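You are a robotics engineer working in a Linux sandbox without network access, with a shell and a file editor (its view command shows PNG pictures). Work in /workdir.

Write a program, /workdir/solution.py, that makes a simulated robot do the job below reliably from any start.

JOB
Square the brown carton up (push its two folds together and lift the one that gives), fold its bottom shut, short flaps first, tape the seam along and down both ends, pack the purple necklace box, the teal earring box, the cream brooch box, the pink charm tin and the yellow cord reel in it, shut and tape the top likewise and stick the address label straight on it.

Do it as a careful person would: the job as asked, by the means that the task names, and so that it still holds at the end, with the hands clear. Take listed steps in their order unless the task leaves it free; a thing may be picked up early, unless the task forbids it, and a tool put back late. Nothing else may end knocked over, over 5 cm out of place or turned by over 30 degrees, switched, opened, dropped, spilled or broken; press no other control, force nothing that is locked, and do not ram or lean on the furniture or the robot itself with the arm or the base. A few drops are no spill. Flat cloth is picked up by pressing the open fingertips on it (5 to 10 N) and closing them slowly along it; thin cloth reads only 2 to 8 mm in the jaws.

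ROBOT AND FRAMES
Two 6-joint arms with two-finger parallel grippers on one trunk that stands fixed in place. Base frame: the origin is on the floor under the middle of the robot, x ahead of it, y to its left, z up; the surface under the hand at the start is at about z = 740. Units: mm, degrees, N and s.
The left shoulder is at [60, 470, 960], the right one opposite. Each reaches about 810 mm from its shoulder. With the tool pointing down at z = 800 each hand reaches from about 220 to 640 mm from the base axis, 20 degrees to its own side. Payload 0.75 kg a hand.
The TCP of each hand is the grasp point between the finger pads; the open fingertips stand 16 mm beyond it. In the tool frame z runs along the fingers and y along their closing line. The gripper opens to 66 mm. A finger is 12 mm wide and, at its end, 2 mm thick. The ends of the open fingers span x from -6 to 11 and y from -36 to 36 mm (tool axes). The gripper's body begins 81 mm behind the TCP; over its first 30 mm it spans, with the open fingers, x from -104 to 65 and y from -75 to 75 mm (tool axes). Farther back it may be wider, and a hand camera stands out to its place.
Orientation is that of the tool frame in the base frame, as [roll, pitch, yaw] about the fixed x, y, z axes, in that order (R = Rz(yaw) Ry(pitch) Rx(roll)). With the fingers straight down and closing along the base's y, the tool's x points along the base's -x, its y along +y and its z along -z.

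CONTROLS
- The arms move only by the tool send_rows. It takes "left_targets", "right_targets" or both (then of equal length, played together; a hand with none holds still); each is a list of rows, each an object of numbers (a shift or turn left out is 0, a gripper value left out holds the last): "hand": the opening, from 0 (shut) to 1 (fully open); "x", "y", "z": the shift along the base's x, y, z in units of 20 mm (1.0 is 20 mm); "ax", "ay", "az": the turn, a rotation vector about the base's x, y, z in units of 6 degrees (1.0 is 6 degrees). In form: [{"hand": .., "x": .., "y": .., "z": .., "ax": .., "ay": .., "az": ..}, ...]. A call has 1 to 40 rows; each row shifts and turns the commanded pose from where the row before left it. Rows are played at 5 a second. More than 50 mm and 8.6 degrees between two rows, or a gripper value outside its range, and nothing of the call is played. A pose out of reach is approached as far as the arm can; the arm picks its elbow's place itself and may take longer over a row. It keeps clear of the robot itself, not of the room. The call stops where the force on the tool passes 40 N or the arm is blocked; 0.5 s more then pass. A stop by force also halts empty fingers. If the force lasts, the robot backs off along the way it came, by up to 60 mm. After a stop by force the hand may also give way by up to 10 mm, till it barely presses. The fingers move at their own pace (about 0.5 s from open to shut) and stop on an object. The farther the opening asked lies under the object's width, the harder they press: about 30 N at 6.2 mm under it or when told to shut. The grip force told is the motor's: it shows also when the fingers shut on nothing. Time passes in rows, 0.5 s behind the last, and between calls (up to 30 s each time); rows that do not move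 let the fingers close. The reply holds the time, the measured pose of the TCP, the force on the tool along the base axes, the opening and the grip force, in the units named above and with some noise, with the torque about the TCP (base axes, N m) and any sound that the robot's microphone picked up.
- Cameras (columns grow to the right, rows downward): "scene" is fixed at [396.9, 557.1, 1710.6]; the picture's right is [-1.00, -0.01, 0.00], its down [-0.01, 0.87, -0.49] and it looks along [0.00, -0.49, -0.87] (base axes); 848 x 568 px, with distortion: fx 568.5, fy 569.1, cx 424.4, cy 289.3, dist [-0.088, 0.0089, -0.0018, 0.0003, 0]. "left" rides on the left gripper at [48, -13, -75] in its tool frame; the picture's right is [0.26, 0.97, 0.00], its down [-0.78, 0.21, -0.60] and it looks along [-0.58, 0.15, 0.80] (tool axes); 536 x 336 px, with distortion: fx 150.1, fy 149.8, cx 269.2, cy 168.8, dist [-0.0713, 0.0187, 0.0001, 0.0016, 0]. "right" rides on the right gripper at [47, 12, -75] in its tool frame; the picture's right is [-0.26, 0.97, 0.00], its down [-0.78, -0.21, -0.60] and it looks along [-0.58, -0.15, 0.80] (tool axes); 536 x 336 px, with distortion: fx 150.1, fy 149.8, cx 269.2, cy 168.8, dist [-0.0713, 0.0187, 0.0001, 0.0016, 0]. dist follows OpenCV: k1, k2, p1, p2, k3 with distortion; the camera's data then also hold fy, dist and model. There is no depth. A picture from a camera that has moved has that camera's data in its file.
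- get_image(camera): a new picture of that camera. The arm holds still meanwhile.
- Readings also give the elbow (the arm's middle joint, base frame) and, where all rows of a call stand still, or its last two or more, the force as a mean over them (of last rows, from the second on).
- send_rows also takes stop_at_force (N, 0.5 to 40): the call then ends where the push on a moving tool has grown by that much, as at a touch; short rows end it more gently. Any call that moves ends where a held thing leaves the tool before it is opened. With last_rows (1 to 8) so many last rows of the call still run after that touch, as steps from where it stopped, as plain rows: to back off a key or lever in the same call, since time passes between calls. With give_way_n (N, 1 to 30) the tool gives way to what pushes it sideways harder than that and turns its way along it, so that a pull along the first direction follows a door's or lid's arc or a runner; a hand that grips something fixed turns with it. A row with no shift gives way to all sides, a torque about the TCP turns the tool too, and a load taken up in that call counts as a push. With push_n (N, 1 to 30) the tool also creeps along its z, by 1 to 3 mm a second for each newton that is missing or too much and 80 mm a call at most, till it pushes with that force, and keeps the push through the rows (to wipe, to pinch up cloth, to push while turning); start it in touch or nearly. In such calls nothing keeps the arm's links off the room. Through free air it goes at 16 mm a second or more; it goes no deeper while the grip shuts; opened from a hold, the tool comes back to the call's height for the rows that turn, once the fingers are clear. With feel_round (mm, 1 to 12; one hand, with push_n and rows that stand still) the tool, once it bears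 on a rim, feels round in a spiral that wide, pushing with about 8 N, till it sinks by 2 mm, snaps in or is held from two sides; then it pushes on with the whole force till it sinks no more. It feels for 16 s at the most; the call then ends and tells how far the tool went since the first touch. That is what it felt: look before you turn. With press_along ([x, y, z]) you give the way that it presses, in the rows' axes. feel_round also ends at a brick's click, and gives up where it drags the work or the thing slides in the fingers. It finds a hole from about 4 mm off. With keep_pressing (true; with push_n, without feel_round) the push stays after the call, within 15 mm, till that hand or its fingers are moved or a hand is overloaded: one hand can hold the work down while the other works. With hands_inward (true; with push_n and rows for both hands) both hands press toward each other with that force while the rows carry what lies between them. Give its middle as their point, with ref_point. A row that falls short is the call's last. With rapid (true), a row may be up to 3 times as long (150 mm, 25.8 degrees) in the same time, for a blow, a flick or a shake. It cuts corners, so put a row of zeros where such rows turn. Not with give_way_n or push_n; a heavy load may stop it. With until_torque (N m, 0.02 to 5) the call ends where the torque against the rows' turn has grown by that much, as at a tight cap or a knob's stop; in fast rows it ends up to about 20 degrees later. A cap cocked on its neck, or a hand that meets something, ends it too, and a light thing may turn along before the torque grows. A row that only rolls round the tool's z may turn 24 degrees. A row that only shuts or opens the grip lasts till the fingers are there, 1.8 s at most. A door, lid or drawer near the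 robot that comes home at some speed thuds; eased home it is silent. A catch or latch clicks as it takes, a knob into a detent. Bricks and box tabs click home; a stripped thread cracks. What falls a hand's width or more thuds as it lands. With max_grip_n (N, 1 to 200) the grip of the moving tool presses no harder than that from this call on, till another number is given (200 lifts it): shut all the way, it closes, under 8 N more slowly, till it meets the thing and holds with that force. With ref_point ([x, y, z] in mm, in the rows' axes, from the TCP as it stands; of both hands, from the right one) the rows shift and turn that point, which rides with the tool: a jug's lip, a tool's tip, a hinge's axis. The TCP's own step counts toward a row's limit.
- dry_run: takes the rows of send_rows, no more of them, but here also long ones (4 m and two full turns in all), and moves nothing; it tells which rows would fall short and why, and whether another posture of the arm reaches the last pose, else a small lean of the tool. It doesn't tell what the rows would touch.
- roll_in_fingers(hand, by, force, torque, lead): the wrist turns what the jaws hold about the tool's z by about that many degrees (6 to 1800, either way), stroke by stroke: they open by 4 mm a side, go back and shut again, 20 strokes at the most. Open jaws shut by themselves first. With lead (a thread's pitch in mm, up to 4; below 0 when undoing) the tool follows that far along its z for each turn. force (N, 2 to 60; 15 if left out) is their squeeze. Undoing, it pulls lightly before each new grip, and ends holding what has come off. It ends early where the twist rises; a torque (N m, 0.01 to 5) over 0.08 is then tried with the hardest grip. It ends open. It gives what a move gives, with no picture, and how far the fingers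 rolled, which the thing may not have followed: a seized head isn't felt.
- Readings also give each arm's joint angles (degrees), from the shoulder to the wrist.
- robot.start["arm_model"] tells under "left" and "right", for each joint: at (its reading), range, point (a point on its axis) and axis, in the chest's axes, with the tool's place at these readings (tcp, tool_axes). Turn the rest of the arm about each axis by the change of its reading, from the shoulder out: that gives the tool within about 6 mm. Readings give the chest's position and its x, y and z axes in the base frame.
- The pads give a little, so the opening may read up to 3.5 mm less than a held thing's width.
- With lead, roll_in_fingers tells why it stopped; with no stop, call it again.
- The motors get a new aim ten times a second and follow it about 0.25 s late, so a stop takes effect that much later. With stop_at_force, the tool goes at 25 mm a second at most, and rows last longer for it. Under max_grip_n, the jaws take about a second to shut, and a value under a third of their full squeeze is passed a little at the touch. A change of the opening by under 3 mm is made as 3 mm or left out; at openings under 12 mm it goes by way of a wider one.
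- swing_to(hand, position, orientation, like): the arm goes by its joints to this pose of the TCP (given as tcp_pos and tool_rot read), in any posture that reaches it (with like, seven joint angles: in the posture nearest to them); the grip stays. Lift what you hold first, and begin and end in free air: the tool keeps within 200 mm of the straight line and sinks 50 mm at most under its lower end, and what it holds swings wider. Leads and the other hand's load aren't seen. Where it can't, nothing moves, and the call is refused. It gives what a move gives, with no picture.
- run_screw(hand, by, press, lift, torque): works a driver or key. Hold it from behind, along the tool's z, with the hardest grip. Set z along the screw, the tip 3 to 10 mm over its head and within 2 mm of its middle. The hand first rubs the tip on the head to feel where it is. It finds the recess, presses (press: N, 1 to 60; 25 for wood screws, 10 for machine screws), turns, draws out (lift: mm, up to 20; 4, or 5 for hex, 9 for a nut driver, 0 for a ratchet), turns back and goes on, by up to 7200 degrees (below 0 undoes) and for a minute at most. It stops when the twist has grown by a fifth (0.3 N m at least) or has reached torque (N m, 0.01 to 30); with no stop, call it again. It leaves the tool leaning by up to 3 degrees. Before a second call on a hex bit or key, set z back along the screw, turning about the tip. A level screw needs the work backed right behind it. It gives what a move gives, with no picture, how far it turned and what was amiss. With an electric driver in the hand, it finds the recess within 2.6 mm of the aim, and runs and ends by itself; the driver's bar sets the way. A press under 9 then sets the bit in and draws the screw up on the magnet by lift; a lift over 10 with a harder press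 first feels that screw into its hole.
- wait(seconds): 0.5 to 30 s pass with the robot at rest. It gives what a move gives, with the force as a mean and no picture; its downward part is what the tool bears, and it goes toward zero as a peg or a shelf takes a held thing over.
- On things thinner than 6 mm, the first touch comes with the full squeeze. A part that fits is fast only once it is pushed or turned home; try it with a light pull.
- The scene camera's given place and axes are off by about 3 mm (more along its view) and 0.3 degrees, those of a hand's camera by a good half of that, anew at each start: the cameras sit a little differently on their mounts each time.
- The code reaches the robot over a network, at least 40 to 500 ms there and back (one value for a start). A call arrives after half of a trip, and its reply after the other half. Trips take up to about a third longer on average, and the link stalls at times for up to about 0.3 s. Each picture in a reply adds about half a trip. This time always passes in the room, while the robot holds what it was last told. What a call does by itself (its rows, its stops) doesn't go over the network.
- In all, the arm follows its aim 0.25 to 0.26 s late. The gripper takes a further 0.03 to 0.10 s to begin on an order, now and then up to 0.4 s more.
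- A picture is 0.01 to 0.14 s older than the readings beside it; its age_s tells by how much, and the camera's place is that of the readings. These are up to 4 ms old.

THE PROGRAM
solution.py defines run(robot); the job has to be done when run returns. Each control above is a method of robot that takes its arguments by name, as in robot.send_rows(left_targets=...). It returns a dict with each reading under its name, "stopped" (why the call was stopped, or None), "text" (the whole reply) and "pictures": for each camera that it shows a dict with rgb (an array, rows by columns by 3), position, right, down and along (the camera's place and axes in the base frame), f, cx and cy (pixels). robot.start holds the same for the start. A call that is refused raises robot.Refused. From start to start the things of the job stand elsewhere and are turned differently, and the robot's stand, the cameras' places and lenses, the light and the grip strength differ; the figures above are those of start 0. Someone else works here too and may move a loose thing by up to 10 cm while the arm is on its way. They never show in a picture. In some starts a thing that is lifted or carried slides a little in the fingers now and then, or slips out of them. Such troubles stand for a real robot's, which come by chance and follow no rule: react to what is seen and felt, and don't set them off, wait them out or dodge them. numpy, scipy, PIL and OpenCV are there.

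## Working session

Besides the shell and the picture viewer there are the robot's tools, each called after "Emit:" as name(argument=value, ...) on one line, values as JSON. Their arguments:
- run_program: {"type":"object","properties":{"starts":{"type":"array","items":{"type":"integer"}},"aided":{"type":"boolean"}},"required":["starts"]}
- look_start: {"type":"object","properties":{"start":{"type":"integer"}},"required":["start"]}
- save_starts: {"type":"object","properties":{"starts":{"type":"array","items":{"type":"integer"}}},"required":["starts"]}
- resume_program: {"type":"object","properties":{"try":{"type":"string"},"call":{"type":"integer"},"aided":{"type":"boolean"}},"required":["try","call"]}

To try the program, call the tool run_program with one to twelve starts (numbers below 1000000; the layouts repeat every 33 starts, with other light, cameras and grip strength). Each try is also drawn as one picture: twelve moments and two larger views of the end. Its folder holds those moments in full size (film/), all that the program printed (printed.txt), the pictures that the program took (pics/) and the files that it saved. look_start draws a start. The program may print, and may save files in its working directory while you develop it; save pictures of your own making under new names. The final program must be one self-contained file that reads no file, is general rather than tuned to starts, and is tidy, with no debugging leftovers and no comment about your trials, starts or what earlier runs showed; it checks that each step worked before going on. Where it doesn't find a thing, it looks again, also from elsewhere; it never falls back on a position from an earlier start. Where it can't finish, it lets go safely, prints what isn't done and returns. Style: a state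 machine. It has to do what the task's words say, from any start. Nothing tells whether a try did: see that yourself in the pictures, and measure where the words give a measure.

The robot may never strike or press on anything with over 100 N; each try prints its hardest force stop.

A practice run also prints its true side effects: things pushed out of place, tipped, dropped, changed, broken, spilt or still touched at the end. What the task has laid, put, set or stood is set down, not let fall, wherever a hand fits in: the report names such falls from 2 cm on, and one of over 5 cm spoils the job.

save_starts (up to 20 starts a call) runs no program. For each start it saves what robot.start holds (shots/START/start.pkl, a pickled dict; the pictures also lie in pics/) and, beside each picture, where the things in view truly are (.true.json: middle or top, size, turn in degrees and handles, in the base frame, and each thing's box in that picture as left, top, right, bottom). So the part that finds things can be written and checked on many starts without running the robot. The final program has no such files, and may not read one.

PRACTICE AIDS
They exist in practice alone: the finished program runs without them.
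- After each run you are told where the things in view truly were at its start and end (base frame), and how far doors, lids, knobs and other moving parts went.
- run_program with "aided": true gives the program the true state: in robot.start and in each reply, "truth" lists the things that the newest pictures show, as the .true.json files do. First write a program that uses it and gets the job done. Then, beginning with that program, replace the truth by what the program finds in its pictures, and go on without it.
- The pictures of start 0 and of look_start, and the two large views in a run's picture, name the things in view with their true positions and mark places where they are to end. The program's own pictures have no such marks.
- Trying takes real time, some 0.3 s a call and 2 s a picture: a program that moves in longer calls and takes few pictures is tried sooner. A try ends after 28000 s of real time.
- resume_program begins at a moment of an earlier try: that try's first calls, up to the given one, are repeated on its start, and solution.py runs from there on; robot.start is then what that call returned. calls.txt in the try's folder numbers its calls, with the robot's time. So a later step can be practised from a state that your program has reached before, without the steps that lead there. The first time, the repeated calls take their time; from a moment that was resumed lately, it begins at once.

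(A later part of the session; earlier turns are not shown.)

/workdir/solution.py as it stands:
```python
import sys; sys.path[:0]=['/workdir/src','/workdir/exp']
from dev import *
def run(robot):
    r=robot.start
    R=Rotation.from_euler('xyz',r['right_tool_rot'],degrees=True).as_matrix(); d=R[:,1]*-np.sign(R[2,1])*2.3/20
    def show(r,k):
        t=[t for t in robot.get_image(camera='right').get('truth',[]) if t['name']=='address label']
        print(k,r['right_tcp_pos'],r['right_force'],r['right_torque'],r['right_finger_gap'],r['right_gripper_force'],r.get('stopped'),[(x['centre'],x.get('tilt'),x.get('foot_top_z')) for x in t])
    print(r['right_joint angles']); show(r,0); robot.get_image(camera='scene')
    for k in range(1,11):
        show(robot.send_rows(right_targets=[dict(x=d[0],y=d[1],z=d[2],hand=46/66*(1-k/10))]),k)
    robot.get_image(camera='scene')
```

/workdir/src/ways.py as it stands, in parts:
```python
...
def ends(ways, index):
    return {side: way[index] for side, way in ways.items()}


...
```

View /workdir/v/m.png

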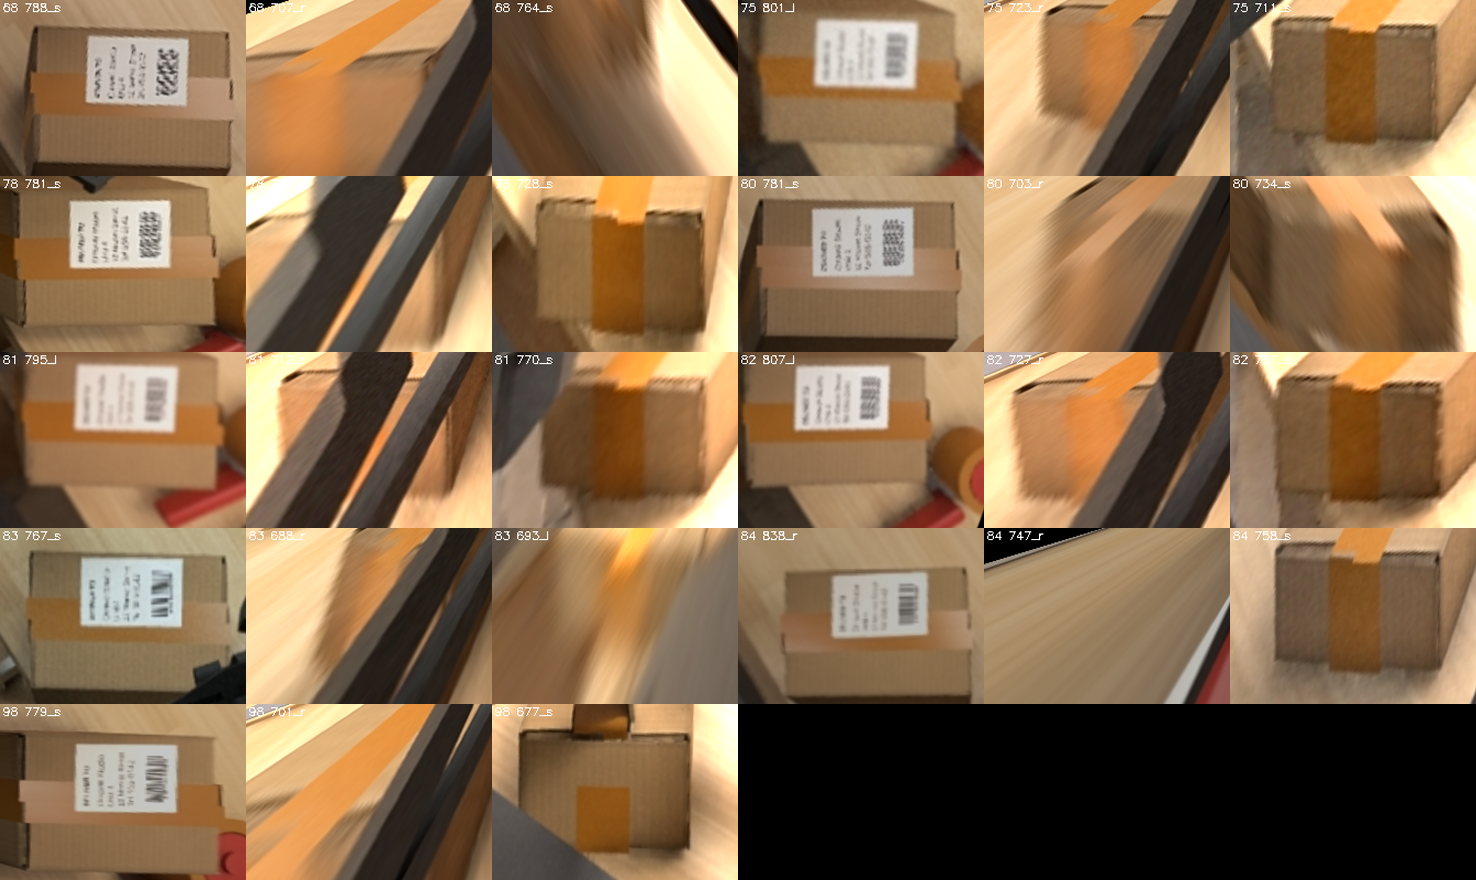

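```bash
cd /workdir; cp src/stub.txt solution.py
cd src; python3 mock.py "[4]" finish
```

```text
4 square {'board l': 2, 'earring box l': 2, 'brooch box l': 7} 
4 return_gun {'feeder r': 7} 
4 stand_upright {'ease l': 0} 
4 stow_goods {'ease l': -1} 
4 stow_goods {'ease l': 2} 
4 stow_goods {'ease l': -2} 
4 return_gun {'feeder r': 7} 
```

Emit:
run_program(starts=[66,67,69,70,71,72,73,74,76,77,86,87], aided=true)

```text
start 66: the program ran to its end; ended at 1714 s after 810 calls; force stops 0; side effects: none; picture: runs/118_start66/film.png
truly, at the start (base frame, mm): brown carton middle [484.0, 89.0, 742.0], turned -87.0 degrees; purple necklace box middle [355.0, 327.0, 765.0], turned 92.0 degrees; brown carton inside top [440.0, 87.0, 818.0], turned -87.0 degrees; teal earring box middle [459.0, 288.0, 767.0], turned 92.0 degrees; cream brooch box middle [451.0, 382.0, 766.0], turned 92.0 degrees; pink charm tin middle [558.0, 296.0, 768.0], turned 95.0 degrees; yellow cord reel middle [550.0, 390.0, 769.0], turned 95.0 degrees; address label middle [405.0, -452.0, 815.0], turned -93.0 degrees; brown carton back bottom flap middle [402.0, -65.0, 751.0], turned to 0.0 degrees (shut 90.0, open 0.0); grey project board middle [460.0, 336.0, 745.0], turned 95.0 degrees; brown carton left bottom flap middle [398.0, 120.0, 748.0], turned to 0.0 degrees (shut 90.0, open 0.0); brown carton left wall middle [483.0, 124.0, 748.0], turned to 2.0 degrees (shut 90.0, open 0.0); brown carton front bottom flap middle [396.0, 85.0, 742.0], turned to 0.0 degrees (shut 90.0, open 0.0); brown carton back wall middle [491.0, -61.0, 751.0], turned to 178.0 degrees (shut 90.0, open 0.0); brown carton left top flap middle [568.0, 128.0, 748.0], turned to 0.0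 degrees (shut 90.0, open 0.0); brown carton front top flap middle [573.0, 93.0, 742.0], turned to 0.0 degrees (shut 90.0, open 0.0)
truly, at the end (base frame, mm): brown carton middle [316.0, -118.0, 792.0], turned 146.0 degrees; address label middle [379.0, -29.0, 845.0], turned 56.0 degrees; brown carton front top flap middle [337.0, -87.0, 843.0], turned to 90.2 degrees (shut 90.0, open 0.0); brown carton left top flap middle [417.0, -95.0, 836.0], turned to 94.6 degrees (shut 90.0, open 0.0); brown carton back top flap middle [375.0, -19.0, 843.0], turned to 90.4 degrees (shut 90.0, open 0.0); brown carton right top flap middle [296.0, -10.0, 836.0], turned to 95.3 degrees (shut 90.0, open 0.0); brown carton left wall middle [449.0, -115.0, 792.0], turned to 87.4 degrees (shut 90.0, open 0.0); red tape gun middle [464.0, -310.0, 769.0], turned -4.0 degrees; brown carton right wall middle [263.0, 10.0, 792.0], turned to 87.4 degrees (shut 90.0, open 0.0); grey project board middle [460.0, 336.0, 745.0], turned 95.0 degrees; brown carton back wall middle [396.0, 13.0, 792.0], turned to 92.6 degrees (shut 90.0, open 0.0); label feeder middle [431.0, -453.0, 777.0], turned -93.0 degrees
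truly, parts that move: brown carton back bottom flap turns from 90 (shut) to 0 (open) degrees: 0 at the start, -1.7 to 90.5 on the way, 90 at the end; brown carton left bottom flap turns from 90 (shut) to 0 (open) degrees: 0 at the start, -0.2 to 160.1 on the way, 89.7 at the end; brown carton left wall turns from 90 (shut) to 0 (open) degrees: 2 at the start, 2 to 135 on the way, 87.4 at the end; brown carton front bottom flap turns from 90 (shut) to 0 (open) degrees: 0 at the start, -4.1 to 90.5 on the way, 90 at the end; brown carton back wall turns from 90 (shut) to 0 (open) degrees: 178 at the start, 45 to 178 on the way, 92.6 at the end; brown carton left top flap turns from 90 (shut) to 0 (open) degrees: 0 at the start, 0 to 158.4 on the way, 94.6 at the end; brown carton front top flap turns from 90 (shut) to 0 (open) degrees: 0 at the start, -115.8 to 90.4 on the way, 90.2 at the end; brown carton back top flap turns from 90 (shut) to 0 (open) degrees: 0 at the start, -114.5 to 90.5 on the way, 90.4 at the end
None [-1, 1] 5 True

start 67: the program ran to its end; ended at 1630 s after 901 calls; force stops 0; side effects: none; picture: runs/118_start67/film.png
truly, at the start (base frame, mm): brown carton middle [412.0, 28.0, 742.0], turned -78.0 degrees; purple necklace box middle [630.0, 437.0, 765.0], turned -27.0 degrees; brown carton inside top [368.0, 19.0, 818.0], turned -78.0 degrees; teal earring box middle [545.0, 366.0, 767.0], turned -27.0 degrees; cream brooch box middle [631.0, 327.0, 766.0], turned -27.0 degrees; pink charm tin middle [504.0, 275.0, 768.0], turned -24.0 degrees; yellow cord reel middle [590.0, 236.0, 769.0], turned -24.0 degrees; address label middle [353.0, -466.0, 815.0], turned -112.0 degrees; brown carton front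 bottom flap middle [325.0, 10.0, 742.0], turned to 0.0 degrees (shut 90.0, open 0.0); brown carton left bottom flap middle [321.0, 45.0, 748.0], turned to 0.0 degrees (shut 90.0, open 0.0); brown carton back bottom flap middle [355.0, -137.0, 751.0], turned to 0.0 degrees (shut 90.0, open 0.0); brown carton left wall middle [405.0, 63.0, 748.0], turned to 2.0 degrees (shut 90.0, open 0.0); brown carton back wall middle [442.0, -119.0, 751.0], turned to 178.0 degrees (shut 90.0, open 0.0); grey project board middle [587.0, 342.0, 745.0], turned -24.0 degrees; brown carton front top flap middle [499.0, 46.0, 742.0], turned to 0.0 degrees (shut 90.0, open 0.0); brown carton left top flap middle [488.0, 80.0, 748.0], turned to 0.0 degrees (shut 90.0, open 0.0)
truly, at the end (base frame, mm): brown carton middle [315.0, -120.0, 792.0], turned 146.0 degrees; address label middle [375.0, -33.0, 845.0], turned 56.0 degrees; brown carton front top flap middle [336.0, -89.0, 843.0], turned to 90.2 degrees (shut 90.0, open 0.0); brown carton left top flap middle [415.0, -98.0, 838.0], turned to 91.6 degrees (shut 90.0, open 0.0); brown carton back top flap middle [374.0, -21.0, 843.0], turned to 90.4 degrees (shut 90.0, open 0.0); brown carton right top flap middle [295.0, -12.0, 836.0], turned to 95.4 degrees (shut 90.0, open 0.0); brown carton left wall middle [448.0, -118.0, 792.0], turned to 87.5 degrees (shut 90.0, open 0.0); brown carton right wall middle [262.0, 8.0, 792.0], turned to 87.5 degrees (shut 90.0, open 0.0); brown carton back wall middle [395.0, 10.0, 792.0], turned to 92.5 degrees (shut 90.0, open 0.0); label feeder middle [377.0, -476.0, 777.0], turned -112.0 degrees; red tape gun middle [513.0, -309.0, 769.0], turned -2.0 degrees
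truly, parts that move: brown carton front bottom flap turns from 90 (shut) to 0 (open) degrees: 0 at the start, 0 to 90.5 on the way, 90 at the end; brown carton left bottom flap turns from 90 (shut) to 0 (open) degrees: 0 at the start, -0.7 to 159.6 on the way, 89.7 at the end; brown carton back bottom flap turns from 90 (shut) to 0 (open) degrees: 0 at the start, 0 to 90.5 on the way, 90.1 at the end; brown carton left wall turns from 90 (shut) to 0 (open) degrees: 2 at the start, 2 to 135 on the way, 87.5 at the end; brown carton back wall turns from 90 (shut) to 0 (open) degrees: 178 at the start, 45 to 178 on the way, 92.5 at the end; brown carton front top flap turns from 90 (shut) to 0 (open) degrees: 0 at the start, -116.6 to 90.4 on the way, 90.2 at the end; brown carton left top flap turns from 90 (shut) to 0 (open) degrees: 0 at the start, 0 to 153.8 on the way, 91.6 at the end; brown carton back top flap turns from 90 (shut) to 0 (open) degrees: 0 at the start, -115.5 to 90.5 on the way, 90.4 at the end
None [-1, 1] 5 True

start 69: the program ran to its end; ended at 1546 s after 810 calls; force stops 0; side effects: none; picture: runs/118_start69/film.png
truly, at the start (base frame, mm): brown carton middle [419.0, 63.0, 742.0], turned -73.0 degrees; purple necklace box middle [416.0, 331.0, 765.0], turned 111.0 degrees; brown carton inside top [377.0, 50.0, 818.0], turned -73.0 degrees; teal earring box middle [527.0, 328.0, 767.0], turned 111.0 degrees; cream brooch box middle [489.0, 414.0, 766.0], turned 111.0 degrees; pink charm tin middle [619.0, 368.0, 768.0], turned 114.0 degrees; yellow cord reel middle [581.0, 454.0, 769.0], turned 114.0 degrees; address label middle [367.0, -423.0, 815.0], turned -120.0 degrees; brown carton back bottom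 flap middle [377.0, -106.0, 751.0], turned to 0.0 degrees (shut 90.0, open 0.0); brown carton front bottom flap middle [334.0, 38.0, 742.0], turned to 0.0 degrees (shut 90.0, open 0.0); brown carton left bottom flap middle [328.0, 73.0, 748.0], turned to 0.0 degrees (shut 90.0, open 0.0); brown carton back wall middle [462.0, -80.0, 751.0], turned to 178.0 degrees (shut 90.0, open 0.0); brown carton left wall middle [409.0, 97.0, 748.0], turned to 2.0 degrees (shut 90.0, open 0.0); grey project board middle [512.0, 374.0, 745.0], turned 114.0 degrees; brown carton back top flap middle [548.0, -55.0, 751.0], turned to 0.0 degrees (shut 90.0, open 0.0); brown carton front top flap middle [505.0, 89.0, 742.0], turned to 0.0 degrees (shut 90.0, open 0.0)
truly, at the end (base frame, mm): brown carton middle [318.0, -122.0, 792.0], turned 146.0 degrees; address label middle [379.0, -33.0, 845.0], turned 57.0 degrees; brown carton front top flap middle [339.0, -90.0, 843.0], turned to 90.2 degrees (shut 90.0, open 0.0); brown carton left top flap middle [419.0, -98.0, 836.0], turned to 94.7 degrees (shut 90.0, open 0.0); brown carton back top flap middle [377.0, -22.0, 843.0], turned to 90.4 degrees (shut 90.0, open 0.0); brown carton right top flap middle [297.0, -14.0, 836.0], turned to 95.3 degrees (shut 90.0, open 0.0); brown carton left wall middle [451.0, -117.0, 792.0], turned to 87.5 degrees (shut 90.0, open 0.0); label feeder middle [390.0, -436.0, 777.0], turned -120.0 degrees; red tape gun middle [482.0, -266.0, 769.0], turned -13.0 degrees; brown carton right wall middle [265.0, 6.0, 792.0], turned to 87.5 degrees (shut 90.0, open 0.0); brown carton back wall middle [398.0, 10.0, 792.0], turned to 92.5 degrees (shut 90.0, open 0.0); grey project board middle [512.0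, 374.0, 745.0], turned 114.0 degrees
truly, parts that move: brown carton back bottom flap turns from 90 (shut) to 0 (open) degrees: 0 at the start, -1.3 to 90.5 on the way, 90.2 at the end; brown carton front bottom flap turns from 90 (shut) to 0 (open) degrees: 0 at the start, -1.4 to 90.4 on the way, 90 at the end; brown carton left bottom flap turns from 90 (shut) to 0 (open) degrees: 0 at the start, -0.9 to 159.7 on the way, 89.7 at the end; brown carton back wall turns from 90 (shut) to 0 (open) degrees: 178 at the start, 45 to 178 on the way, 92.5 at the end; brown carton left wall turns from 90 (shut) to 0 (open) degrees: 2 at the start, 2 to 135 on the way, 87.5 at the end; brown carton back top flap turns from 90 (shut) to 0 (open) degrees: 0 at the start, -118.8 to 90.5 on the way, 90.4 at the end; brown carton front top flap turns from 90 (shut) to 0 (open) degrees: 0 at the start, -117.6 to 90.4 on the way, 90.2 at the end; brown carton left top flap turns from 90 (shut) to 0 (open) degrees: 0 at the start, 0 to 158.6 on the way, 94.7 at the end
None [-1, 1] 5 True

start 70: the program ran to its end; ended at 416 s after 265 calls; force stops 0; side effects: none; picture: runs/118_start70/film.png
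truly, at the start (base frame, mm): brown carton middle [480.0, -10.0, 742.0], turned -90.0 degrees; purple necklace box middle [348.0, 214.0, 765.0], turned 88.0 degrees; brown carton inside top [435.0, -10.0, 818.0], turned -90.0 degrees; teal earring box middle [449.0, 167.0, 767.0], turned 88.0 degrees; cream brooch box middle [447.0, 261.0, 766.0], turned 88.0 degrees; pink charm tin middle [549.0, 169.0, 768.0], turned 91.0 degrees; yellow cord reel middle [547.0, 263.0, 769.0], turned 91.0 degrees; address label middle [404.0, -510.0, 815.0], turned -90.0 degrees; brown carton back bottom flap middle [391.0, -160.0, 751.0], turned to 0.0 degrees (shut 90.0, open 0.0); brown carton front bottom flap middle [391.0, -10.0, 742.0], turned to 0.0 degrees (shut 90.0, open 0.0); brown carton left bottom flap middle [395.0, 25.0, 748.0], turned to 0.0 degrees (shut 90.0, open 0.0); brown carton back wall middle [480.0, -160.0, 751.0], turned to 178.0 degrees (shut 90.0, open 0.0); brown carton left wall middle [480.0, 25.0, 748.0], turned to 2.0 degrees (shut 90.0, open 0.0); grey project board middle [453.0, 215.0, 745.0], turned 91.0 degrees; brown carton back top flap middle [569.0, -160.0, 751.0], turned to 0.0 degrees (shut 90.0, open 0.0); brown carton front top flap middle [569.0, -10.0, 742.0], turned to 0.0 degrees (shut 90.0, open 0.0)
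truly, at the end (base frame, mm): brown carton middle [414.0, -28.0, 742.0], turned -100.0 degrees; purple necklace box middle [348.0, 215.0, 765.0], turned 89.0 degrees; brown carton inside top [370.0, -20.0, 818.0], turned -100.0 degrees; teal earring box middle [450.0, 171.0, 767.0], turned 89.0 degrees; cream brooch box middle [447.0, 265.0, 766.0], turned 89.0 degrees; pink charm tin middle [550.0, 174.0, 768.0], turned 92.0 degrees; yellow cord reel middle [547.0, 268.0, 769.0], turned 92.0 degrees; address label middle [404.0, -510.0, 815.0], turned -90.0 degrees; brown carton back bottom flap middle [301.0, -160.0, 751.0], turned to 0.0 degrees (shut 90.0, open 0.0); brown carton back wall middle [389.0, -175.0, 751.0], turned to 178.0 degrees (shut 90.0, open 0.0); grey project board middle [454.0, 219.0, 745.0], turned 92.0 degrees; brown carton back top flap middle [476.0, -191.0, 751.0], turned to 0.0 degrees (shut 90.0, open 0.0); red tape gun middle [511.0, -359.0, 769.0], turned 0.0 degrees; brown carton left bottom flap middle [337.0, 21.0, 748.0], turned to 0.0 degrees (shut 90.0, open 0.0); brown carton front bottom flap middle [327.0, -13.0, 742.0], turned to 0.1 degrees (shut 90.0, open 0.0); label feeder middle [430.0, -510.0, 777.0], turned -90.0 degrees
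truly, parts that move: brown carton back bottom flap turns from 90 (shut) to 0 (open) degrees: 0 at the start, 0 to 0 on the way, 0 at the end; brown carton front bottom flap turns from 90 (shut) to 0 (open) degrees: 0 at the start, 0 to 0.1 on the way, 0.1 at the end; brown carton left bottom flap turns from 90 (shut) to 0 (open) degrees: 0 at the start, 0 to 0 on the way, 0 at the end; brown carton back wall turns from 90 (shut) to 0 (open) degrees: 178 at the start, 177.8 to 178 on the way, 178 at the end; brown carton left wall turns from 90 (shut) to 0 (open) degrees: 2 at the start, 2 to 2.2 on the way, 2 at the end; brown carton back top flap turns from 90 (shut) to 0 (open) degrees: 0 at the start, 0 to 0 on the way, 0 at the end; brown carton front top flap turns from 90 (shut) to 0 (open) degrees: 0 at the start, -0.1 to 0.3 on the way, 0.2 at the end; brown carton left top flap turns from 90 (shut) to 0 (open) degrees: 0 at the start, 0 to 0 on the way, 0 at the end
None [] 0 False

start 71: the program ran to its end; ended at 1536 s after 803 calls; force stops 0; side effects: none; picture: runs/118_start71/film.png
truly, at the start (base frame, mm): brown carton middle [493.0, 101.0, 742.0], turned -93.0 degrees; purple necklace box middle [685.0, 334.0, 765.0], turned -109.0 degrees; brown carton inside top [448.0, 103.0, 818.0], turned -93.0 degrees; teal earring box middle [602.0, 408.0, 767.0], turned -110.0 degrees; cream brooch box middle [576.0, 318.0, 766.0], turned -109.0 degrees; pink charm tin middle [507.0, 437.0, 768.0], turned -107.0 degrees; yellow cord reel middle [480.0, 347.0, 769.0], turned -107.0 degrees; address label middle [342.0, -513.0, 815.0], turned -65.0 degrees; brown carton back bottom flap middle [396.0, -44.0, 751.0],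 turned to 0.0 degrees (shut 90.0, open 0.0); brown carton back wall middle [485.0, -49.0, 751.0], turned to 178.0 degrees (shut 90.0, open 0.0); brown carton front bottom flap middle [404.0, 105.0, 742.0], turned to 0.0 degrees (shut 90.0, open 0.0); brown carton left bottom flap middle [410.0, 140.0, 748.0], turned to 0.0 degrees (shut 90.0, open 0.0); brown carton back top flap middle [574.0, -54.0, 751.0], turned to 0.0 degrees (shut 90.0, open 0.0); brown carton left wall middle [495.0, 136.0, 748.0], turned to 2.0 degrees (shut 90.0, open 0.0); brown carton front top flap middle [581.0, 96.0, 742.0], turned to 0.0 degrees (shut 90.0, open 0.0); red tape gun middle [463.0, -300.0, 769.0], turned 10.0 degrees
truly, at the end (base frame, mm): brown carton middle [323.0, -121.0, 792.0], turned 147.0 degrees; address label middle [352.0, -84.0, 845.0], turned 57.0 degrees; brown carton front top flap middle [344.0, -89.0, 843.0], turned to 90.3 degrees (shut 90.0, open 0.0); brown carton left top flap middle [424.0, -97.0, 836.0], turned to 94.7 degrees (shut 90.0, open 0.0); brown carton back top flap middle [382.0, -21.0, 843.0], turned to 90.4 degrees (shut 90.0, open 0.0); brown carton right top flap middle [302.0, -13.0, 835.0], turned to 95.7 degrees (shut 90.0, open 0.0); red tape gun middle [464.0, -297.0, 769.0], turned 10.0 degrees; brown carton right wall middle [270.0, 6.0, 792.0], turned to 87.5 degrees (shut 90.0, open 0.0); brown carton back wall middle [403.0, 11.0, 792.0], turned to 92.5 degrees (shut 90.0, open 0.0); label feeder middle [365.0, -502.0, 777.0], turned -65.0 degrees
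truly, parts that move: brown carton back bottom flap turns from 90 (shut) to 0 (open) degrees: 0 at the start, -1.5 to 90.6 on the way, 90.2 at the end; brown carton back wall turns from 90 (shut) to 0 (open) degrees: 178 at the start, 45 to 178 on the way, 92.5 at the end; brown carton front bottom flap turns from 90 (shut) to 0 (open) degrees: 0 at the start, -1.2 to 90.4 on the way, 90 at the end; brown carton left bottom flap turns from 90 (shut) to 0 (open) degrees: 0 at the start, -0.3 to 159.3 on the way, 89.7 at the end; brown carton back top flap turns from 90 (shut) to 0 (open) degrees: 0 at the start, -117.4 to 90.5 on the way, 90.4 at the end; brown carton left wall turns from 90 (shut) to 0 (open) degrees: 2 at the start, 2 to 135 on the way, 87.5 at the end; brown carton front top flap turns from 90 (shut) to 0 (open) degrees: 0 at the start, -116 to 90.3 on the way, 90.3 at the end; brown carton left top flap turns from 90 (shut) to 0 (open) degrees: 0 at the start, 0 to 158.6 on the way, 94.7 at the end
None [-1, 1] 5 True

start 72: the program ran to its end; ended at 1579 s after 804 calls; force stops 0; side effects: none; picture: runs/118_start72/film.png
truly, at the start (base frame, mm): purple necklace box middle [540.0, 352.0, 765.0], turned -87.0 degrees; brown carton inside top [420.0, 71.0, 818.0], turned -125.0 degrees; teal earring box middle [436.0, 389.0, 767.0], turned -87.0 degrees; cream brooch box middle [446.0, 296.0, 766.0], turned -87.0 degrees; pink charm tin middle [337.0, 379.0, 768.0], turned -84.0 degrees; yellow cord reel middle [346.0, 285.0, 769.0], turned -84.0 degrees; address label middle [314.0, -462.0, 815.0], turned -95.0 degrees; grey project board middle [436.0, 341.0, 745.0], turned -84.0 degrees; brown carton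 back bottom flap middle [298.0, -26.0, 751.0], turned to 0.0 degrees (shut 90.0, open 0.0); brown carton back wall middle [370.0, -77.0, 751.0], turned to 178.0 degrees (shut 90.0, open 0.0); brown carton left bottom flap middle [407.0, 123.0, 748.0], turned to 0.0 degrees (shut 90.0, open 0.0); brown carton front bottom flap middle [384.0, 97.0, 742.0], turned to 0.0 degrees (shut 90.0, open 0.0); brown carton back top flap middle [443.0, -128.0, 751.0], turned to 0.0 degrees (shut 90.0, open 0.0); brown carton left wall middle [477.0, 74.0, 748.0], turned to 2.0 degrees (shut 90.0, open 0.0); brown carton front top flap middle [529.0, -6.0, 742.0], turned to 0.0 degrees (shut 90.0, open 0.0); brown carton left top flap middle [546.0, 25.0, 748.0], turned to 0.0 degrees (shut 90.0, open 0.0)
truly, at the end (base frame, mm): brown carton middle [319.0, -119.0, 792.0], turned 146.0 degrees; address label middle [380.0, -31.0, 845.0], turned 57.0 degrees; brown carton front top flap middle [340.0, -88.0, 843.0], turned to 90.3 degrees (shut 90.0, open 0.0); brown carton left top flap middle [419.0, -96.0, 836.0], turned to 94.5 degrees (shut 90.0, open 0.0); brown carton back top flap middle [378.0, -20.0, 843.0], turned to 90.4 degrees (shut 90.0, open 0.0); brown carton right top flap middle [299.0, -11.0, 836.0], turned to 95.1 degrees (shut 90.0, open 0.0); brown carton left wall middle [452.0, -116.0, 792.0], turned to 87.5 degrees (shut 90.0, open 0.0); red tape gun middle [469.0, -289.0, 769.0], turned -1.0 degrees; grey project board middle [436.0, 341.0, 745.0], turned -84.0 degrees; brown carton right wall middle [266.0, 9.0, 792.0], turned to 87.5 degrees (shut 90.0, open 0.0); label feeder middle [340.0, -464.0, 777.0], turned -95.0 degrees; brown carton back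 wall middle [399.0, 12.0, 792.0], turned to 92.5 degrees (shut 90.0, open 0.0)
truly, parts that move: brown carton back bottom flap turns from 90 (shut) to 0 (open) degrees: 0 at the start, -0.4 to 90.5 on the way, 90.2 at the end; brown carton back wall turns from 90 (shut) to 0 (open) degrees: 178 at the start, 45 to 178 on the way, 92.5 at the end; brown carton left bottom flap turns from 90 (shut) to 0 (open) degrees: 0 at the start, -0.5 to 160.1 on the way, 89.7 at the end; brown carton front bottom flap turns from 90 (shut) to 0 (open) degrees: 0 at the start, -0.2 to 90.4 on the way, 90 at the end; brown carton back top flap turns from 90 (shut) to 0 (open) degrees: 0 at the start, -117.6 to 90.5 on the way, 90.4 at the end; brown carton left wall turns from 90 (shut) to 0 (open) degrees: 2 at the start, 2 to 135 on the way, 87.5 at the end; brown carton front top flap turns from 90 (shut) to 0 (open) degrees: 0 at the start, -113.7 to 90.4 on the way, 90.3 at the end; brown carton left top flap turns from 90 (shut) to 0 (open) degrees: 0 at the start, 0 to 158.3 on the way, 94.5 at the end
None [-1, 1] 5 True

start 73: the program ran to its end; ended at 1788 s after 802 calls; force stops 0; side effects: none; picture: runs/118_start73/film.png
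truly, at the start (base frame, mm): brown carton middle [456.0, 14.0, 742.0], turned -82.0 degrees; purple necklace box middle [607.0, 267.0, 765.0], turned -132.0 degrees; brown carton inside top [412.0, 8.0, 818.0], turned -82.0 degrees; teal earring box middle [559.0, 368.0, 767.0], turned -132.0 degrees; cream brooch box middle [500.0, 295.0, 766.0], turned -132.0 degrees; pink charm tin middle [481.0, 430.0, 768.0], turned -129.0 degrees; yellow cord reel middle [422.0, 357.0, 769.0], turned -129.0 degrees; address label middle [376.0, -467.0, 815.0], turned -104.0 degrees; brown carton back bottom flap middle [389.0, -146.0, 751.0], turned to 0.0 degrees (shut 90.0, open 0.0); brown carton front bottom flap middle [368.0, 2.0, 742.0], turned to 0.0 degrees (shut 90.0, open 0.0); brown carton left bottom flap middle [368.0, 38.0, 748.0], turned to 0.0 degrees (shut 90.0, open 0.0); brown carton back wall middle [477.0, -134.0, 751.0], turned to 178.0 degrees (shut 90.0, open 0.0); grey project board middle [525.0, 333.0, 745.0], turned -129.0 degrees; brown carton left wall middle [452.0, 49.0, 748.0], turned to 2.0 degrees (shut 90.0, open 0.0); red tape gun middle [425.0, -317.0, 769.0], turned -1.0 degrees; brown carton back top flap middle [565.0, -122.0, 751.0], turned to 0.0 degrees (shut 90.0, open 0.0)
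truly, at the end (base frame, mm): brown carton middle [327.0, -114.0, 792.0], turned 146.0 degrees; address label middle [387.0, -25.0, 845.0], turned 57.0 degrees; brown carton front top flap middle [348.0, -82.0, 843.0], turned to 90.2 degrees (shut 90.0, open 0.0); brown carton left top flap middle [428.0, -90.0, 836.0], turned to 94.8 degrees (shut 90.0, open 0.0); brown carton back top flap middle [386.0, -14.0, 843.0], turned to 90.4 degrees (shut 90.0, open 0.0); brown carton right top flap middle [307.0, -6.0, 836.0], turned to 94.7 degrees (shut 90.0, open 0.0); brown carton left wall middle [460.0, -110.0, 792.0], turned to 87.5 degrees (shut 90.0, open 0.0); red tape gun middle [429.0, -318.0, 769.0], turned -2.0 degrees; brown carton right wall middle [274.0, 14.0, 792.0], turned to 87.5 degrees (shut 90.0, open 0.0); brown carton back wall middle [407.0, 18.0, 792.0], turned to 92.5 degrees (shut 90.0, open 0.0); label feeder middle [401.0, -474.0, 777.0], turned -104.0 degrees; grey project board middle [525.0, 333.0, 745.0], turned -129.0 degrees
truly, parts that move: brown carton back bottom flap turns from 90 (shut) to 0 (open) degrees: 0 at the start, -0.6 to 90.5 on the way, 90.3 at the end; brown carton front bottom flap turns from 90 (shut) to 0 (open) degrees: 0 at the start, -0.3 to 90.4 on the way, 90 at the end; brown carton left bottom flap turns from 90 (shut) to 0 (open) degrees: 0 at the start, -0.6 to 159.3 on the way, 89.7 at the end; brown carton back wall turns from 90 (shut) to 0 (open) degrees: 178 at the start, 45 to 178 on the way, 92.5 at the end; brown carton left wall turns from 90 (shut) to 0 (open) degrees: 2 at the start, 2 to 135 on the way, 87.5 at the end; brown carton back top flap turns from 90 (shut) to 0 (open) degrees: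 0 at the start, -115.2 to 90.4 on the way, 90.4 at the end; brown carton left top flap turns from 90 (shut) to 0 (open) degrees: 0 at the start, 0 to 158.6 on the way, 94.8 at the end; brown carton front top flap turns from 90 (shut) to 0 (open) degrees: 0 at the start, -115 to 90.4 on the way, 90.2 at the end
None [-1, 1] 5 True

start 74: the program ran to its end; ended at 1597 s after 753 calls; force stops 0; side effects: none; picture: runs/118_start74/film.png
truly, at the start (base frame, mm): brown carton middle [439.0, 102.0, 742.0], turned -79.0 degrees; purple necklace box middle [390.0, 424.0, 765.0], turned 67.0 degrees; brown carton inside top [396.0, 93.0, 818.0], turned -79.0 degrees; teal earring box middle [468.0, 345.0, 767.0], turned 67.0 degrees; cream brooch box middle [500.0, 433.0, 766.0], turned 67.0 degrees; pink charm tin middle [562.0, 311.0, 768.0], turned 70.0 degrees; yellow cord reel middle [594.0, 400.0, 769.0], turned 70.0 degrees; address label middle [447.0, -462.0, 815.0], turned -76.0 degrees; brown carton back bottom flap middle [380.0, -62.0, 751.0], turned to 0.0 degrees (shut 90.0, open 0.0); brown carton front bottom flap middle [352.0, 85.0, 742.0], turned to 0.0 degrees (shut 90.0, open 0.0); brown carton left bottom flap middle [350.0, 121.0, 748.0], turned to 0.0 degrees (shut 90.0, open 0.0); brown carton back wall middle [467.0, -46.0, 751.0], turned to 178.0 degrees (shut 90.0, open 0.0); brown carton left wall middle [433.0, 136.0, 748.0], turned to 2.0 degrees (shut 90.0, open 0.0); grey project board middle [489.0, 388.0, 745.0], turned 70.0 degrees; brown carton back top flap middle [554.0, -29.0, 751.0], turned to 0.0 degrees (shut 90.0, open 0.0); brown carton front top flap middle [527.0, 118.0, 742.0], turned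 to 0.0 degrees (shut 90.0, open 0.0)
truly, at the end (base frame, mm): brown carton middle [313.0, -119.0, 792.0], turned 147.0 degrees; address label middle [375.0, -33.0, 845.0], turned 57.0 degrees; brown carton front top flap middle [334.0, -87.0, 843.0], turned to 90.1 degrees (shut 90.0, open 0.0); brown carton left top flap middle [414.0, -95.0, 836.0], turned to 94.6 degrees (shut 90.0, open 0.0); brown carton back top flap middle [371.0, -19.0, 843.0], turned to 90.4 degrees (shut 90.0, open 0.0); brown carton right top flap middle [292.0, -12.0, 836.0], turned to 94.8 degrees (shut 90.0, open 0.0); brown carton left wall middle [446.0, -114.0, 792.0], turned to 87.5 degrees (shut 90.0, open 0.0); red tape gun middle [484.0, -303.0, 769.0], turned -2.0 degrees; brown carton right wall middle [259.0, 8.0, 792.0], turned to 87.5 degrees (shut 90.0, open 0.0); brown carton back wall middle [392.0, 13.0, 792.0], turned to 92.5 degrees (shut 90.0, open 0.0); label feeder middle [472.0, -456.0, 777.0], turned -76.0 degrees; grey project board middle [489.0, 388.0, 745.0], turned 70.0 degrees
truly, parts that move: brown carton back bottom flap turns from 90 (shut) to 0 (open) degrees: 0 at the start, -1.5 to 90.5 on the way, 90.1 at the end; brown carton front bottom flap turns from 90 (shut) to 0 (open) degrees: 0 at the start, -0.5 to 90.3 on the way, 90 at the end; brown carton left bottom flap turns from 90 (shut) to 0 (open) degrees: 0 at the start, -0.6 to 159.5 on the way, 89.7 at the end; brown carton back wall turns from 90 (shut) to 0 (open) degrees: 178 at the start, 45 to 178 on the way, 92.5 at the end; brown carton left wall turns from 90 (shut) to 0 (open) degrees: 2 at the start, 2 to 135 on the way, 87.5 at the end; brown carton back top flap turns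 from 90 (shut) to 0 (open) degrees: 0 at the start, -115.3 to 90.4 on the way, 90.4 at the end; brown carton front top flap turns from 90 (shut) to 0 (open) degrees: 0 at the start, -115.1 to 90.4 on the way, 90.1 at the end; brown carton left top flap turns from 90 (shut) to 0 (open) degrees: 0 at the start, 0 to 158.4 on the way, 94.6 at the end
None [-1, 1] 5 True

start 76: the program ran to its end; ended at 1574 s after 794 calls; force stops 0; side effects: none; picture: runs/118_start76/film.png
truly, at the start (base frame, mm): brown carton middle [380.0, 64.0, 742.0], turned -89.0 degrees; purple necklace box middle [567.0, 317.0, 765.0], turned -113.0 degrees; brown carton inside top [335.0, 63.0, 818.0], turned -89.0 degrees; teal earring box middle [489.0, 396.0, 767.0], turned -113.0 degrees; cream brooch box middle [457.0, 307.0, 766.0], turned -113.0 degrees; pink charm tin middle [395.0, 429.0, 768.0], turned -110.0 degrees; yellow cord reel middle [363.0, 341.0, 769.0], turned -110.0 degrees; address label middle [354.0, -460.0, 815.0], turned -90.0 degrees; brown carton back wall middle [381.0, -86.0, 751.0], turned to 178.0 degrees (shut 90.0, open 0.0); brown carton back bottom flap middle [292.0, -87.0, 751.0], turned to 0.0 degrees (shut 90.0, open 0.0); brown carton front bottom flap middle [291.0, 63.0, 742.0], turned to 0.0 degrees (shut 90.0, open 0.0); brown carton left wall middle [380.0, 99.0, 748.0], turned to 2.0 degrees (shut 90.0, open 0.0); brown carton left bottom flap middle [295.0, 98.0, 748.0], turned to 0.0 degrees (shut 90.0, open 0.0); brown carton back top flap middle [470.0, -86.0, 751.0], turned to 0.0 degrees (shut 90.0, open 0.0); brown carton front top flap middle [469.0, 64.0, 742.0], turned to 0.0 degrees (shut 90.0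, open 0.0); brown carton left top flap middle [465.0, 99.0, 748.0], turned to 0.0 degrees (shut 90.0, open 0.0)
truly, at the end (base frame, mm): brown carton middle [315.0, -121.0, 792.0], turned 146.0 degrees; address label middle [375.0, -34.0, 845.0], turned 56.0 degrees; brown carton front top flap middle [336.0, -89.0, 843.0], turned to 90.2 degrees (shut 90.0, open 0.0); brown carton left top flap middle [415.0, -98.0, 836.0], turned to 94.6 degrees (shut 90.0, open 0.0); brown carton back top flap middle [375.0, -22.0, 843.0], turned to 90.4 degrees (shut 90.0, open 0.0); brown carton right top flap middle [295.0, -12.0, 836.0], turned to 95.3 degrees (shut 90.0, open 0.0); brown carton left wall middle [448.0, -119.0, 792.0], turned to 87.5 degrees (shut 90.0, open 0.0); red tape gun middle [467.0, -299.0, 769.0], turned 0.0 degrees; brown carton right wall middle [263.0, 8.0, 792.0], turned to 87.5 degrees (shut 90.0, open 0.0); label feeder middle [380.0, -460.0, 777.0], turned -90.0 degrees; brown carton back wall middle [396.0, 10.0, 792.0], turned to 92.5 degrees (shut 90.0, open 0.0); grey project board middle [468.0, 352.0, 745.0], turned -110.0 degrees
truly, parts that move: brown carton back wall turns from 90 (shut) to 0 (open) degrees: 178 at the start, 45 to 178 on the way, 92.5 at the end; brown carton back bottom flap turns from 90 (shut) to 0 (open) degrees: 0 at the start, -1.2 to 90.5 on the way, 90 at the end; brown carton front bottom flap turns from 90 (shut) to 0 (open) degrees: 0 at the start, -0.5 to 90.5 on the way, 90 at the end; brown carton left wall turns from 90 (shut) to 0 (open) degrees: 2 at the start, 2 to 135 on the way, 87.5 at the end; brown carton left bottom flap turns from 90 (shut) to 0 (open) degrees: 0 at the start,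 -0.9 to 159.2 on the way, 89.7 at the end; brown carton back top flap turns from 90 (shut) to 0 (open) degrees: 0 at the start, -116.4 to 90.5 on the way, 90.4 at the end; brown carton front top flap turns from 90 (shut) to 0 (open) degrees: 0 at the start, -116.5 to 90.4 on the way, 90.2 at the end; brown carton left top flap turns from 90 (shut) to 0 (open) degrees: 0 at the start, 0 to 158.4 on the way, 94.6 at the end
None [-1, 1] 5 True

start 77: the program ran to its end; ended at 1456 s after 774 calls; force stops 0; side effects: none; picture: runs/118_start77/film.png
truly, at the start (base frame, mm): brown carton middle [421.0, 55.0, 742.0], turned -86.0 degrees; purple necklace box middle [616.0, 483.0, 765.0], turned -15.0 degrees; brown carton inside top [377.0, 52.0, 818.0], turned -86.0 degrees; teal earring box middle [549.0, 395.0, 767.0], turned -15.0 degrees; cream brooch box middle [640.0, 375.0, 766.0], turned -15.0 degrees; pink charm tin middle [528.0, 297.0, 768.0], turned -12.0 degrees; yellow cord reel middle [620.0, 277.0, 769.0], turned -12.0 degrees; address label middle [454.0, -429.0, 815.0], turned -89.0 degrees; brown carton back bottom flap middle [342.0, -101.0, 751.0], turned to 0.1 degrees (shut 90.0, open 0.0); brown carton front bottom flap middle [332.0, 49.0, 742.0], turned to 0.1 degrees (shut 90.0, open 0.0); brown carton left bottom flap middle [334.0, 84.0, 748.0], turned to 0.1 degrees (shut 90.0, open 0.0); brown carton back wall middle [431.0, -95.0, 751.0], turned to 178.0 degrees (shut 90.0, open 0.0); brown carton left wall middle [419.0, 90.0, 748.0], turned to 2.0 degrees (shut 90.0, open 0.0); brown carton back top flap middle [520.0, -89.0, 751.0], turned to 0.1 degrees (shut 90.0, open 0.0); grey project board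 middle [594.0, 380.0, 745.0], turned -12.0 degrees; brown carton front top flap middle [510.0, 61.0, 742.0], turned to 0.1 degrees (shut 90.0, open 0.0)
truly, at the end (base frame, mm): brown carton middle [319.0, -119.0, 792.0], turned 145.0 degrees; address label middle [381.0, -34.0, 845.0], turned 55.0 degrees; brown carton front top flap middle [341.0, -88.0, 843.0], turned to 90.3 degrees (shut 90.0, open 0.0); brown carton left top flap middle [421.0, -98.0, 836.0], turned to 94.7 degrees (shut 90.0, open 0.0); brown carton back top flap middle [380.0, -21.0, 843.0], turned to 90.4 degrees (shut 90.0, open 0.0); brown carton right top flap middle [301.0, -11.0, 837.0], turned to 93.0 degrees (shut 90.0, open 0.0); brown carton right wall middle [269.0, 10.0, 792.0], turned to 87.5 degrees (shut 90.0, open 0.0); brown carton back wall middle [402.0, 10.0, 792.0], turned to 92.5 degrees (shut 90.0, open 0.0); label feeder middle [479.0, -428.0, 777.0], turned -89.0 degrees; red tape gun middle [554.0, -276.0, 769.0], turned -4.0 degrees; brown carton back bottom flap middle [380.0, -21.0, 742.0], turned to 90.0 degrees (shut 90.0, open 0.0)
truly, parts that move: brown carton back bottom flap turns from 90 (shut) to 0 (open) degrees: 0.1 at the start, -0.7 to 90.5 on the way, 90 at the end; brown carton front bottom flap turns from 90 (shut) to 0 (open) degrees: 0.1 at the start, -0.9 to 90.5 on the way, 90.1 at the end; brown carton left bottom flap turns from 90 (shut) to 0 (open) degrees: 0.1 at the start, -0 to 159.6 on the way, 89.7 at the end; brown carton back wall turns from 90 (shut) to 0 (open) degrees: 178 at the start, 45 to 178 on the way, 92.5 at the end; brown carton left wall turns from 90 (shut) to 0 (open) degrees: 2 at the start, 2 to 135 on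 the way, 87.5 at the end; brown carton back top flap turns from 90 (shut) to 0 (open) degrees: 0.1 at the start, -113.3 to 90.4 on the way, 90.4 at the end; brown carton front top flap turns from 90 (shut) to 0 (open) degrees: 0.1 at the start, -114.9 to 90.4 on the way, 90.3 at the end; brown carton left top flap turns from 90 (shut) to 0 (open) degrees: 0.1 at the start, -0.1 to 158.7 on the way, 94.7 at the end
None [-1, 1] 5 True

start 86: the program ran to its end; ended at 1704 s after 827 calls; force stops 0; side effects: none; picture: runs/118_start86/film.png
truly, at the start (base frame, mm): brown carton middle [403.0, 39.0, 742.0], turned -89.0 degrees; purple necklace box middle [668.0, 271.0, 765.0], turned -120.0 degrees; brown carton inside top [358.0, 39.0, 818.0], turned -89.0 degrees; teal earring box middle [601.0, 360.0, 767.0], turned -120.0 degrees; cream brooch box middle [558.0, 276.0, 766.0], turned -120.0 degrees; pink charm tin middle [512.0, 406.0, 768.0], turned -117.0 degrees; yellow cord reel middle [469.0, 322.0, 769.0], turned -117.0 degrees; address label middle [393.0, -484.0, 815.0], turned -63.0 degrees; brown carton back bottom flap middle [316.0, -112.0, 751.0], turned to 0.0 degrees (shut 90.0, open 0.0); brown carton back wall middle [405.0, -110.0, 751.0], turned to 178.0 degrees (shut 90.0, open 0.0); brown carton front bottom flap middle [314.0, 38.0, 742.0], turned to 0.0 degrees (shut 90.0, open 0.0); grey project board middle [574.0, 319.0, 745.0], turned -117.0 degrees; brown carton left bottom flap middle [317.0, 73.0, 748.0], turned to 0.0 degrees (shut 90.0, open 0.0); brown carton left wall middle [402.0, 75.0, 748.0], turned to 2.0 degrees (shut 90.0, open 0.0); brown carton back top flap middle [494.0, -109.0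, 751.0], turned to 0.0 degrees (shut 90.0, open 0.0); brown carton front top flap middle [491.0, 41.0, 742.0], turned to 0.0 degrees (shut 90.0, open 0.0)
truly, at the end (base frame, mm): brown carton middle [321.0, -119.0, 792.0], turned 147.0 degrees; address label middle [347.0, -80.0, 845.0], turned 57.0 degrees; brown carton front top flap middle [342.0, -87.0, 843.0], turned to 90.3 degrees (shut 90.0, open 0.0); brown carton left top flap middle [422.0, -94.0, 836.0], turned to 94.6 degrees (shut 90.0, open 0.0); brown carton back top flap middle [379.0, -18.0, 843.0], turned to 90.3 degrees (shut 90.0, open 0.0); brown carton right top flap middle [299.0, -11.0, 837.0], turned to 93.9 degrees (shut 90.0, open 0.0); red tape gun middle [449.0, -282.0, 769.0], turned 2.0 degrees; brown carton right wall middle [266.0, 8.0, 792.0], turned to 87.5 degrees (shut 90.0, open 0.0); brown carton back wall middle [399.0, 14.0, 792.0], turned to 92.5 degrees (shut 90.0, open 0.0); label feeder middle [417.0, -473.0, 777.0], turned -63.0 degrees
truly, parts that move: brown carton back bottom flap turns from 90 (shut) to 0 (open) degrees: 0 at the start, 0 to 90.5 on the way, 90.3 at the end; brown carton back wall turns from 90 (shut) to 0 (open) degrees: 178 at the start, 45 to 178 on the way, 92.5 at the end; brown carton front bottom flap turns from 90 (shut) to 0 (open) degrees: 0 at the start, -0.2 to 90.5 on the way, 90 at the end; brown carton left bottom flap turns from 90 (shut) to 0 (open) degrees: 0 at the start, -1.5 to 158.4 on the way, 89.7 at the end; brown carton left wall turns from 90 (shut) to 0 (open) degrees: 2 at the start, 2 to 135 on the way, 87.5 at the end; brown carton back top flap turns from 90 (shut) to 0 (open) degrees: 0 at the start, -116.5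 to 90.4 on the way, 90.3 at the end; brown carton front top flap turns from 90 (shut) to 0 (open) degrees: 0 at the start, -119.1 to 90.4 on the way, 90.3 at the end; brown carton left top flap turns from 90 (shut) to 0 (open) degrees: 0 at the start, 0 to 158.4 on the way, 94.6 at the end
None [-1, 1] 5 True

start 87: the program ran to its end; ended at 1601 s after 820 calls; force stops 0; side effects: none; picture: runs/118_start87/film.png
truly, at the start (base frame, mm): brown carton middle [430.0, 40.0, 742.0], turned -90.0 degrees; purple necklace box middle [336.0, 312.0, 765.0], turned 116.0 degrees; brown carton inside top [385.0, 40.0, 818.0], turned -90.0 degrees; teal earring box middle [446.0, 318.0, 767.0], turned 116.0 degrees; cream brooch box middle [401.0, 400.0, 766.0], turned 116.0 degrees; pink charm tin middle [534.0, 366.0, 768.0], turned 119.0 degrees; yellow cord reel middle [489.0, 448.0, 769.0], turned 119.0 degrees; address label middle [354.0, -460.0, 815.0], turned -90.0 degrees; grey project board middle [428.0, 362.0, 745.0], turned 119.0 degrees; brown carton back bottom flap middle [341.0, -110.0, 751.0], turned to 0.0 degrees (shut 90.0, open 0.0); brown carton front bottom flap middle [341.0, 40.0, 742.0], turned to 0.0 degrees (shut 90.0, open 0.0); brown carton left bottom flap middle [345.0, 75.0, 748.0], turned to 0.0 degrees (shut 90.0, open 0.0); brown carton back wall middle [430.0, -110.0, 751.0], turned to 178.0 degrees (shut 90.0, open 0.0); brown carton left wall middle [430.0, 75.0, 748.0], turned to 2.0 degrees (shut 90.0, open 0.0); brown carton back top flap middle [519.0, -110.0, 751.0], turned to 0.0 degrees (shut 90.0, open 0.0); brown carton front top flap middle [519.0, 40.0, 742.0], turned to 0.0 degrees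 (shut 90.0, open 0.0)
truly, at the end (base frame, mm): brown carton middle [319.0, -124.0, 792.0], turned 147.0 degrees; address label middle [380.0, -36.0, 845.0], turned 57.0 degrees; brown carton front top flap middle [340.0, -92.0, 843.0], turned to 90.3 degrees (shut 90.0, open 0.0); brown carton left top flap middle [419.0, -100.0, 836.0], turned to 94.8 degrees (shut 90.0, open 0.0); brown carton back top flap middle [377.0, -24.0, 843.0], turned to 90.4 degrees (shut 90.0, open 0.0); brown carton right top flap middle [298.0, -16.0, 836.0], turned to 95.2 degrees (shut 90.0, open 0.0); red tape gun middle [470.0, -299.0, 769.0], turned 0.0 degrees; grey project board middle [428.0, 362.0, 745.0], turned 119.0 degrees; brown carton right wall middle [265.0, 4.0, 792.0], turned to 87.5 degrees (shut 90.0, open 0.0); label feeder middle [380.0, -460.0, 777.0], turned -90.0 degrees; brown carton back wall middle [398.0, 8.0, 792.0], turned to 92.5 degrees (shut 90.0, open 0.0)
truly, parts that move: brown carton back bottom flap turns from 90 (shut) to 0 (open) degrees: 0 at the start, -0.4 to 90.5 on the way, 90.2 at the end; brown carton front bottom flap turns from 90 (shut) to 0 (open) degrees: 0 at the start, -0.1 to 90.5 on the way, 90 at the end; brown carton left bottom flap turns from 90 (shut) to 0 (open) degrees: 0 at the start, -0.2 to 160.1 on the way, 89.7 at the end; brown carton back wall turns from 90 (shut) to 0 (open) degrees: 178 at the start, 45 to 178 on the way, 92.5 at the end; brown carton left wall turns from 90 (shut) to 0 (open) degrees: 2 at the start, 2 to 135 on the way, 87.5 at the end; brown carton back top flap turns from 90 (shut) to 0 (open) degrees: 0 at the start, -118.5 to 90.5 on the way, 90.4 at the end; brown carton front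 top flap turns from 90 (shut) to 0 (open) degrees: 0 at the start, -118.1 to 90.4 on the way, 90.3 at the end; brown carton left top flap turns from 90 (shut) to 0 (open) degrees: 0 at the start, 0 to 158.9 on the way, 94.8 at the end
None [-1, 1] 5 True
```

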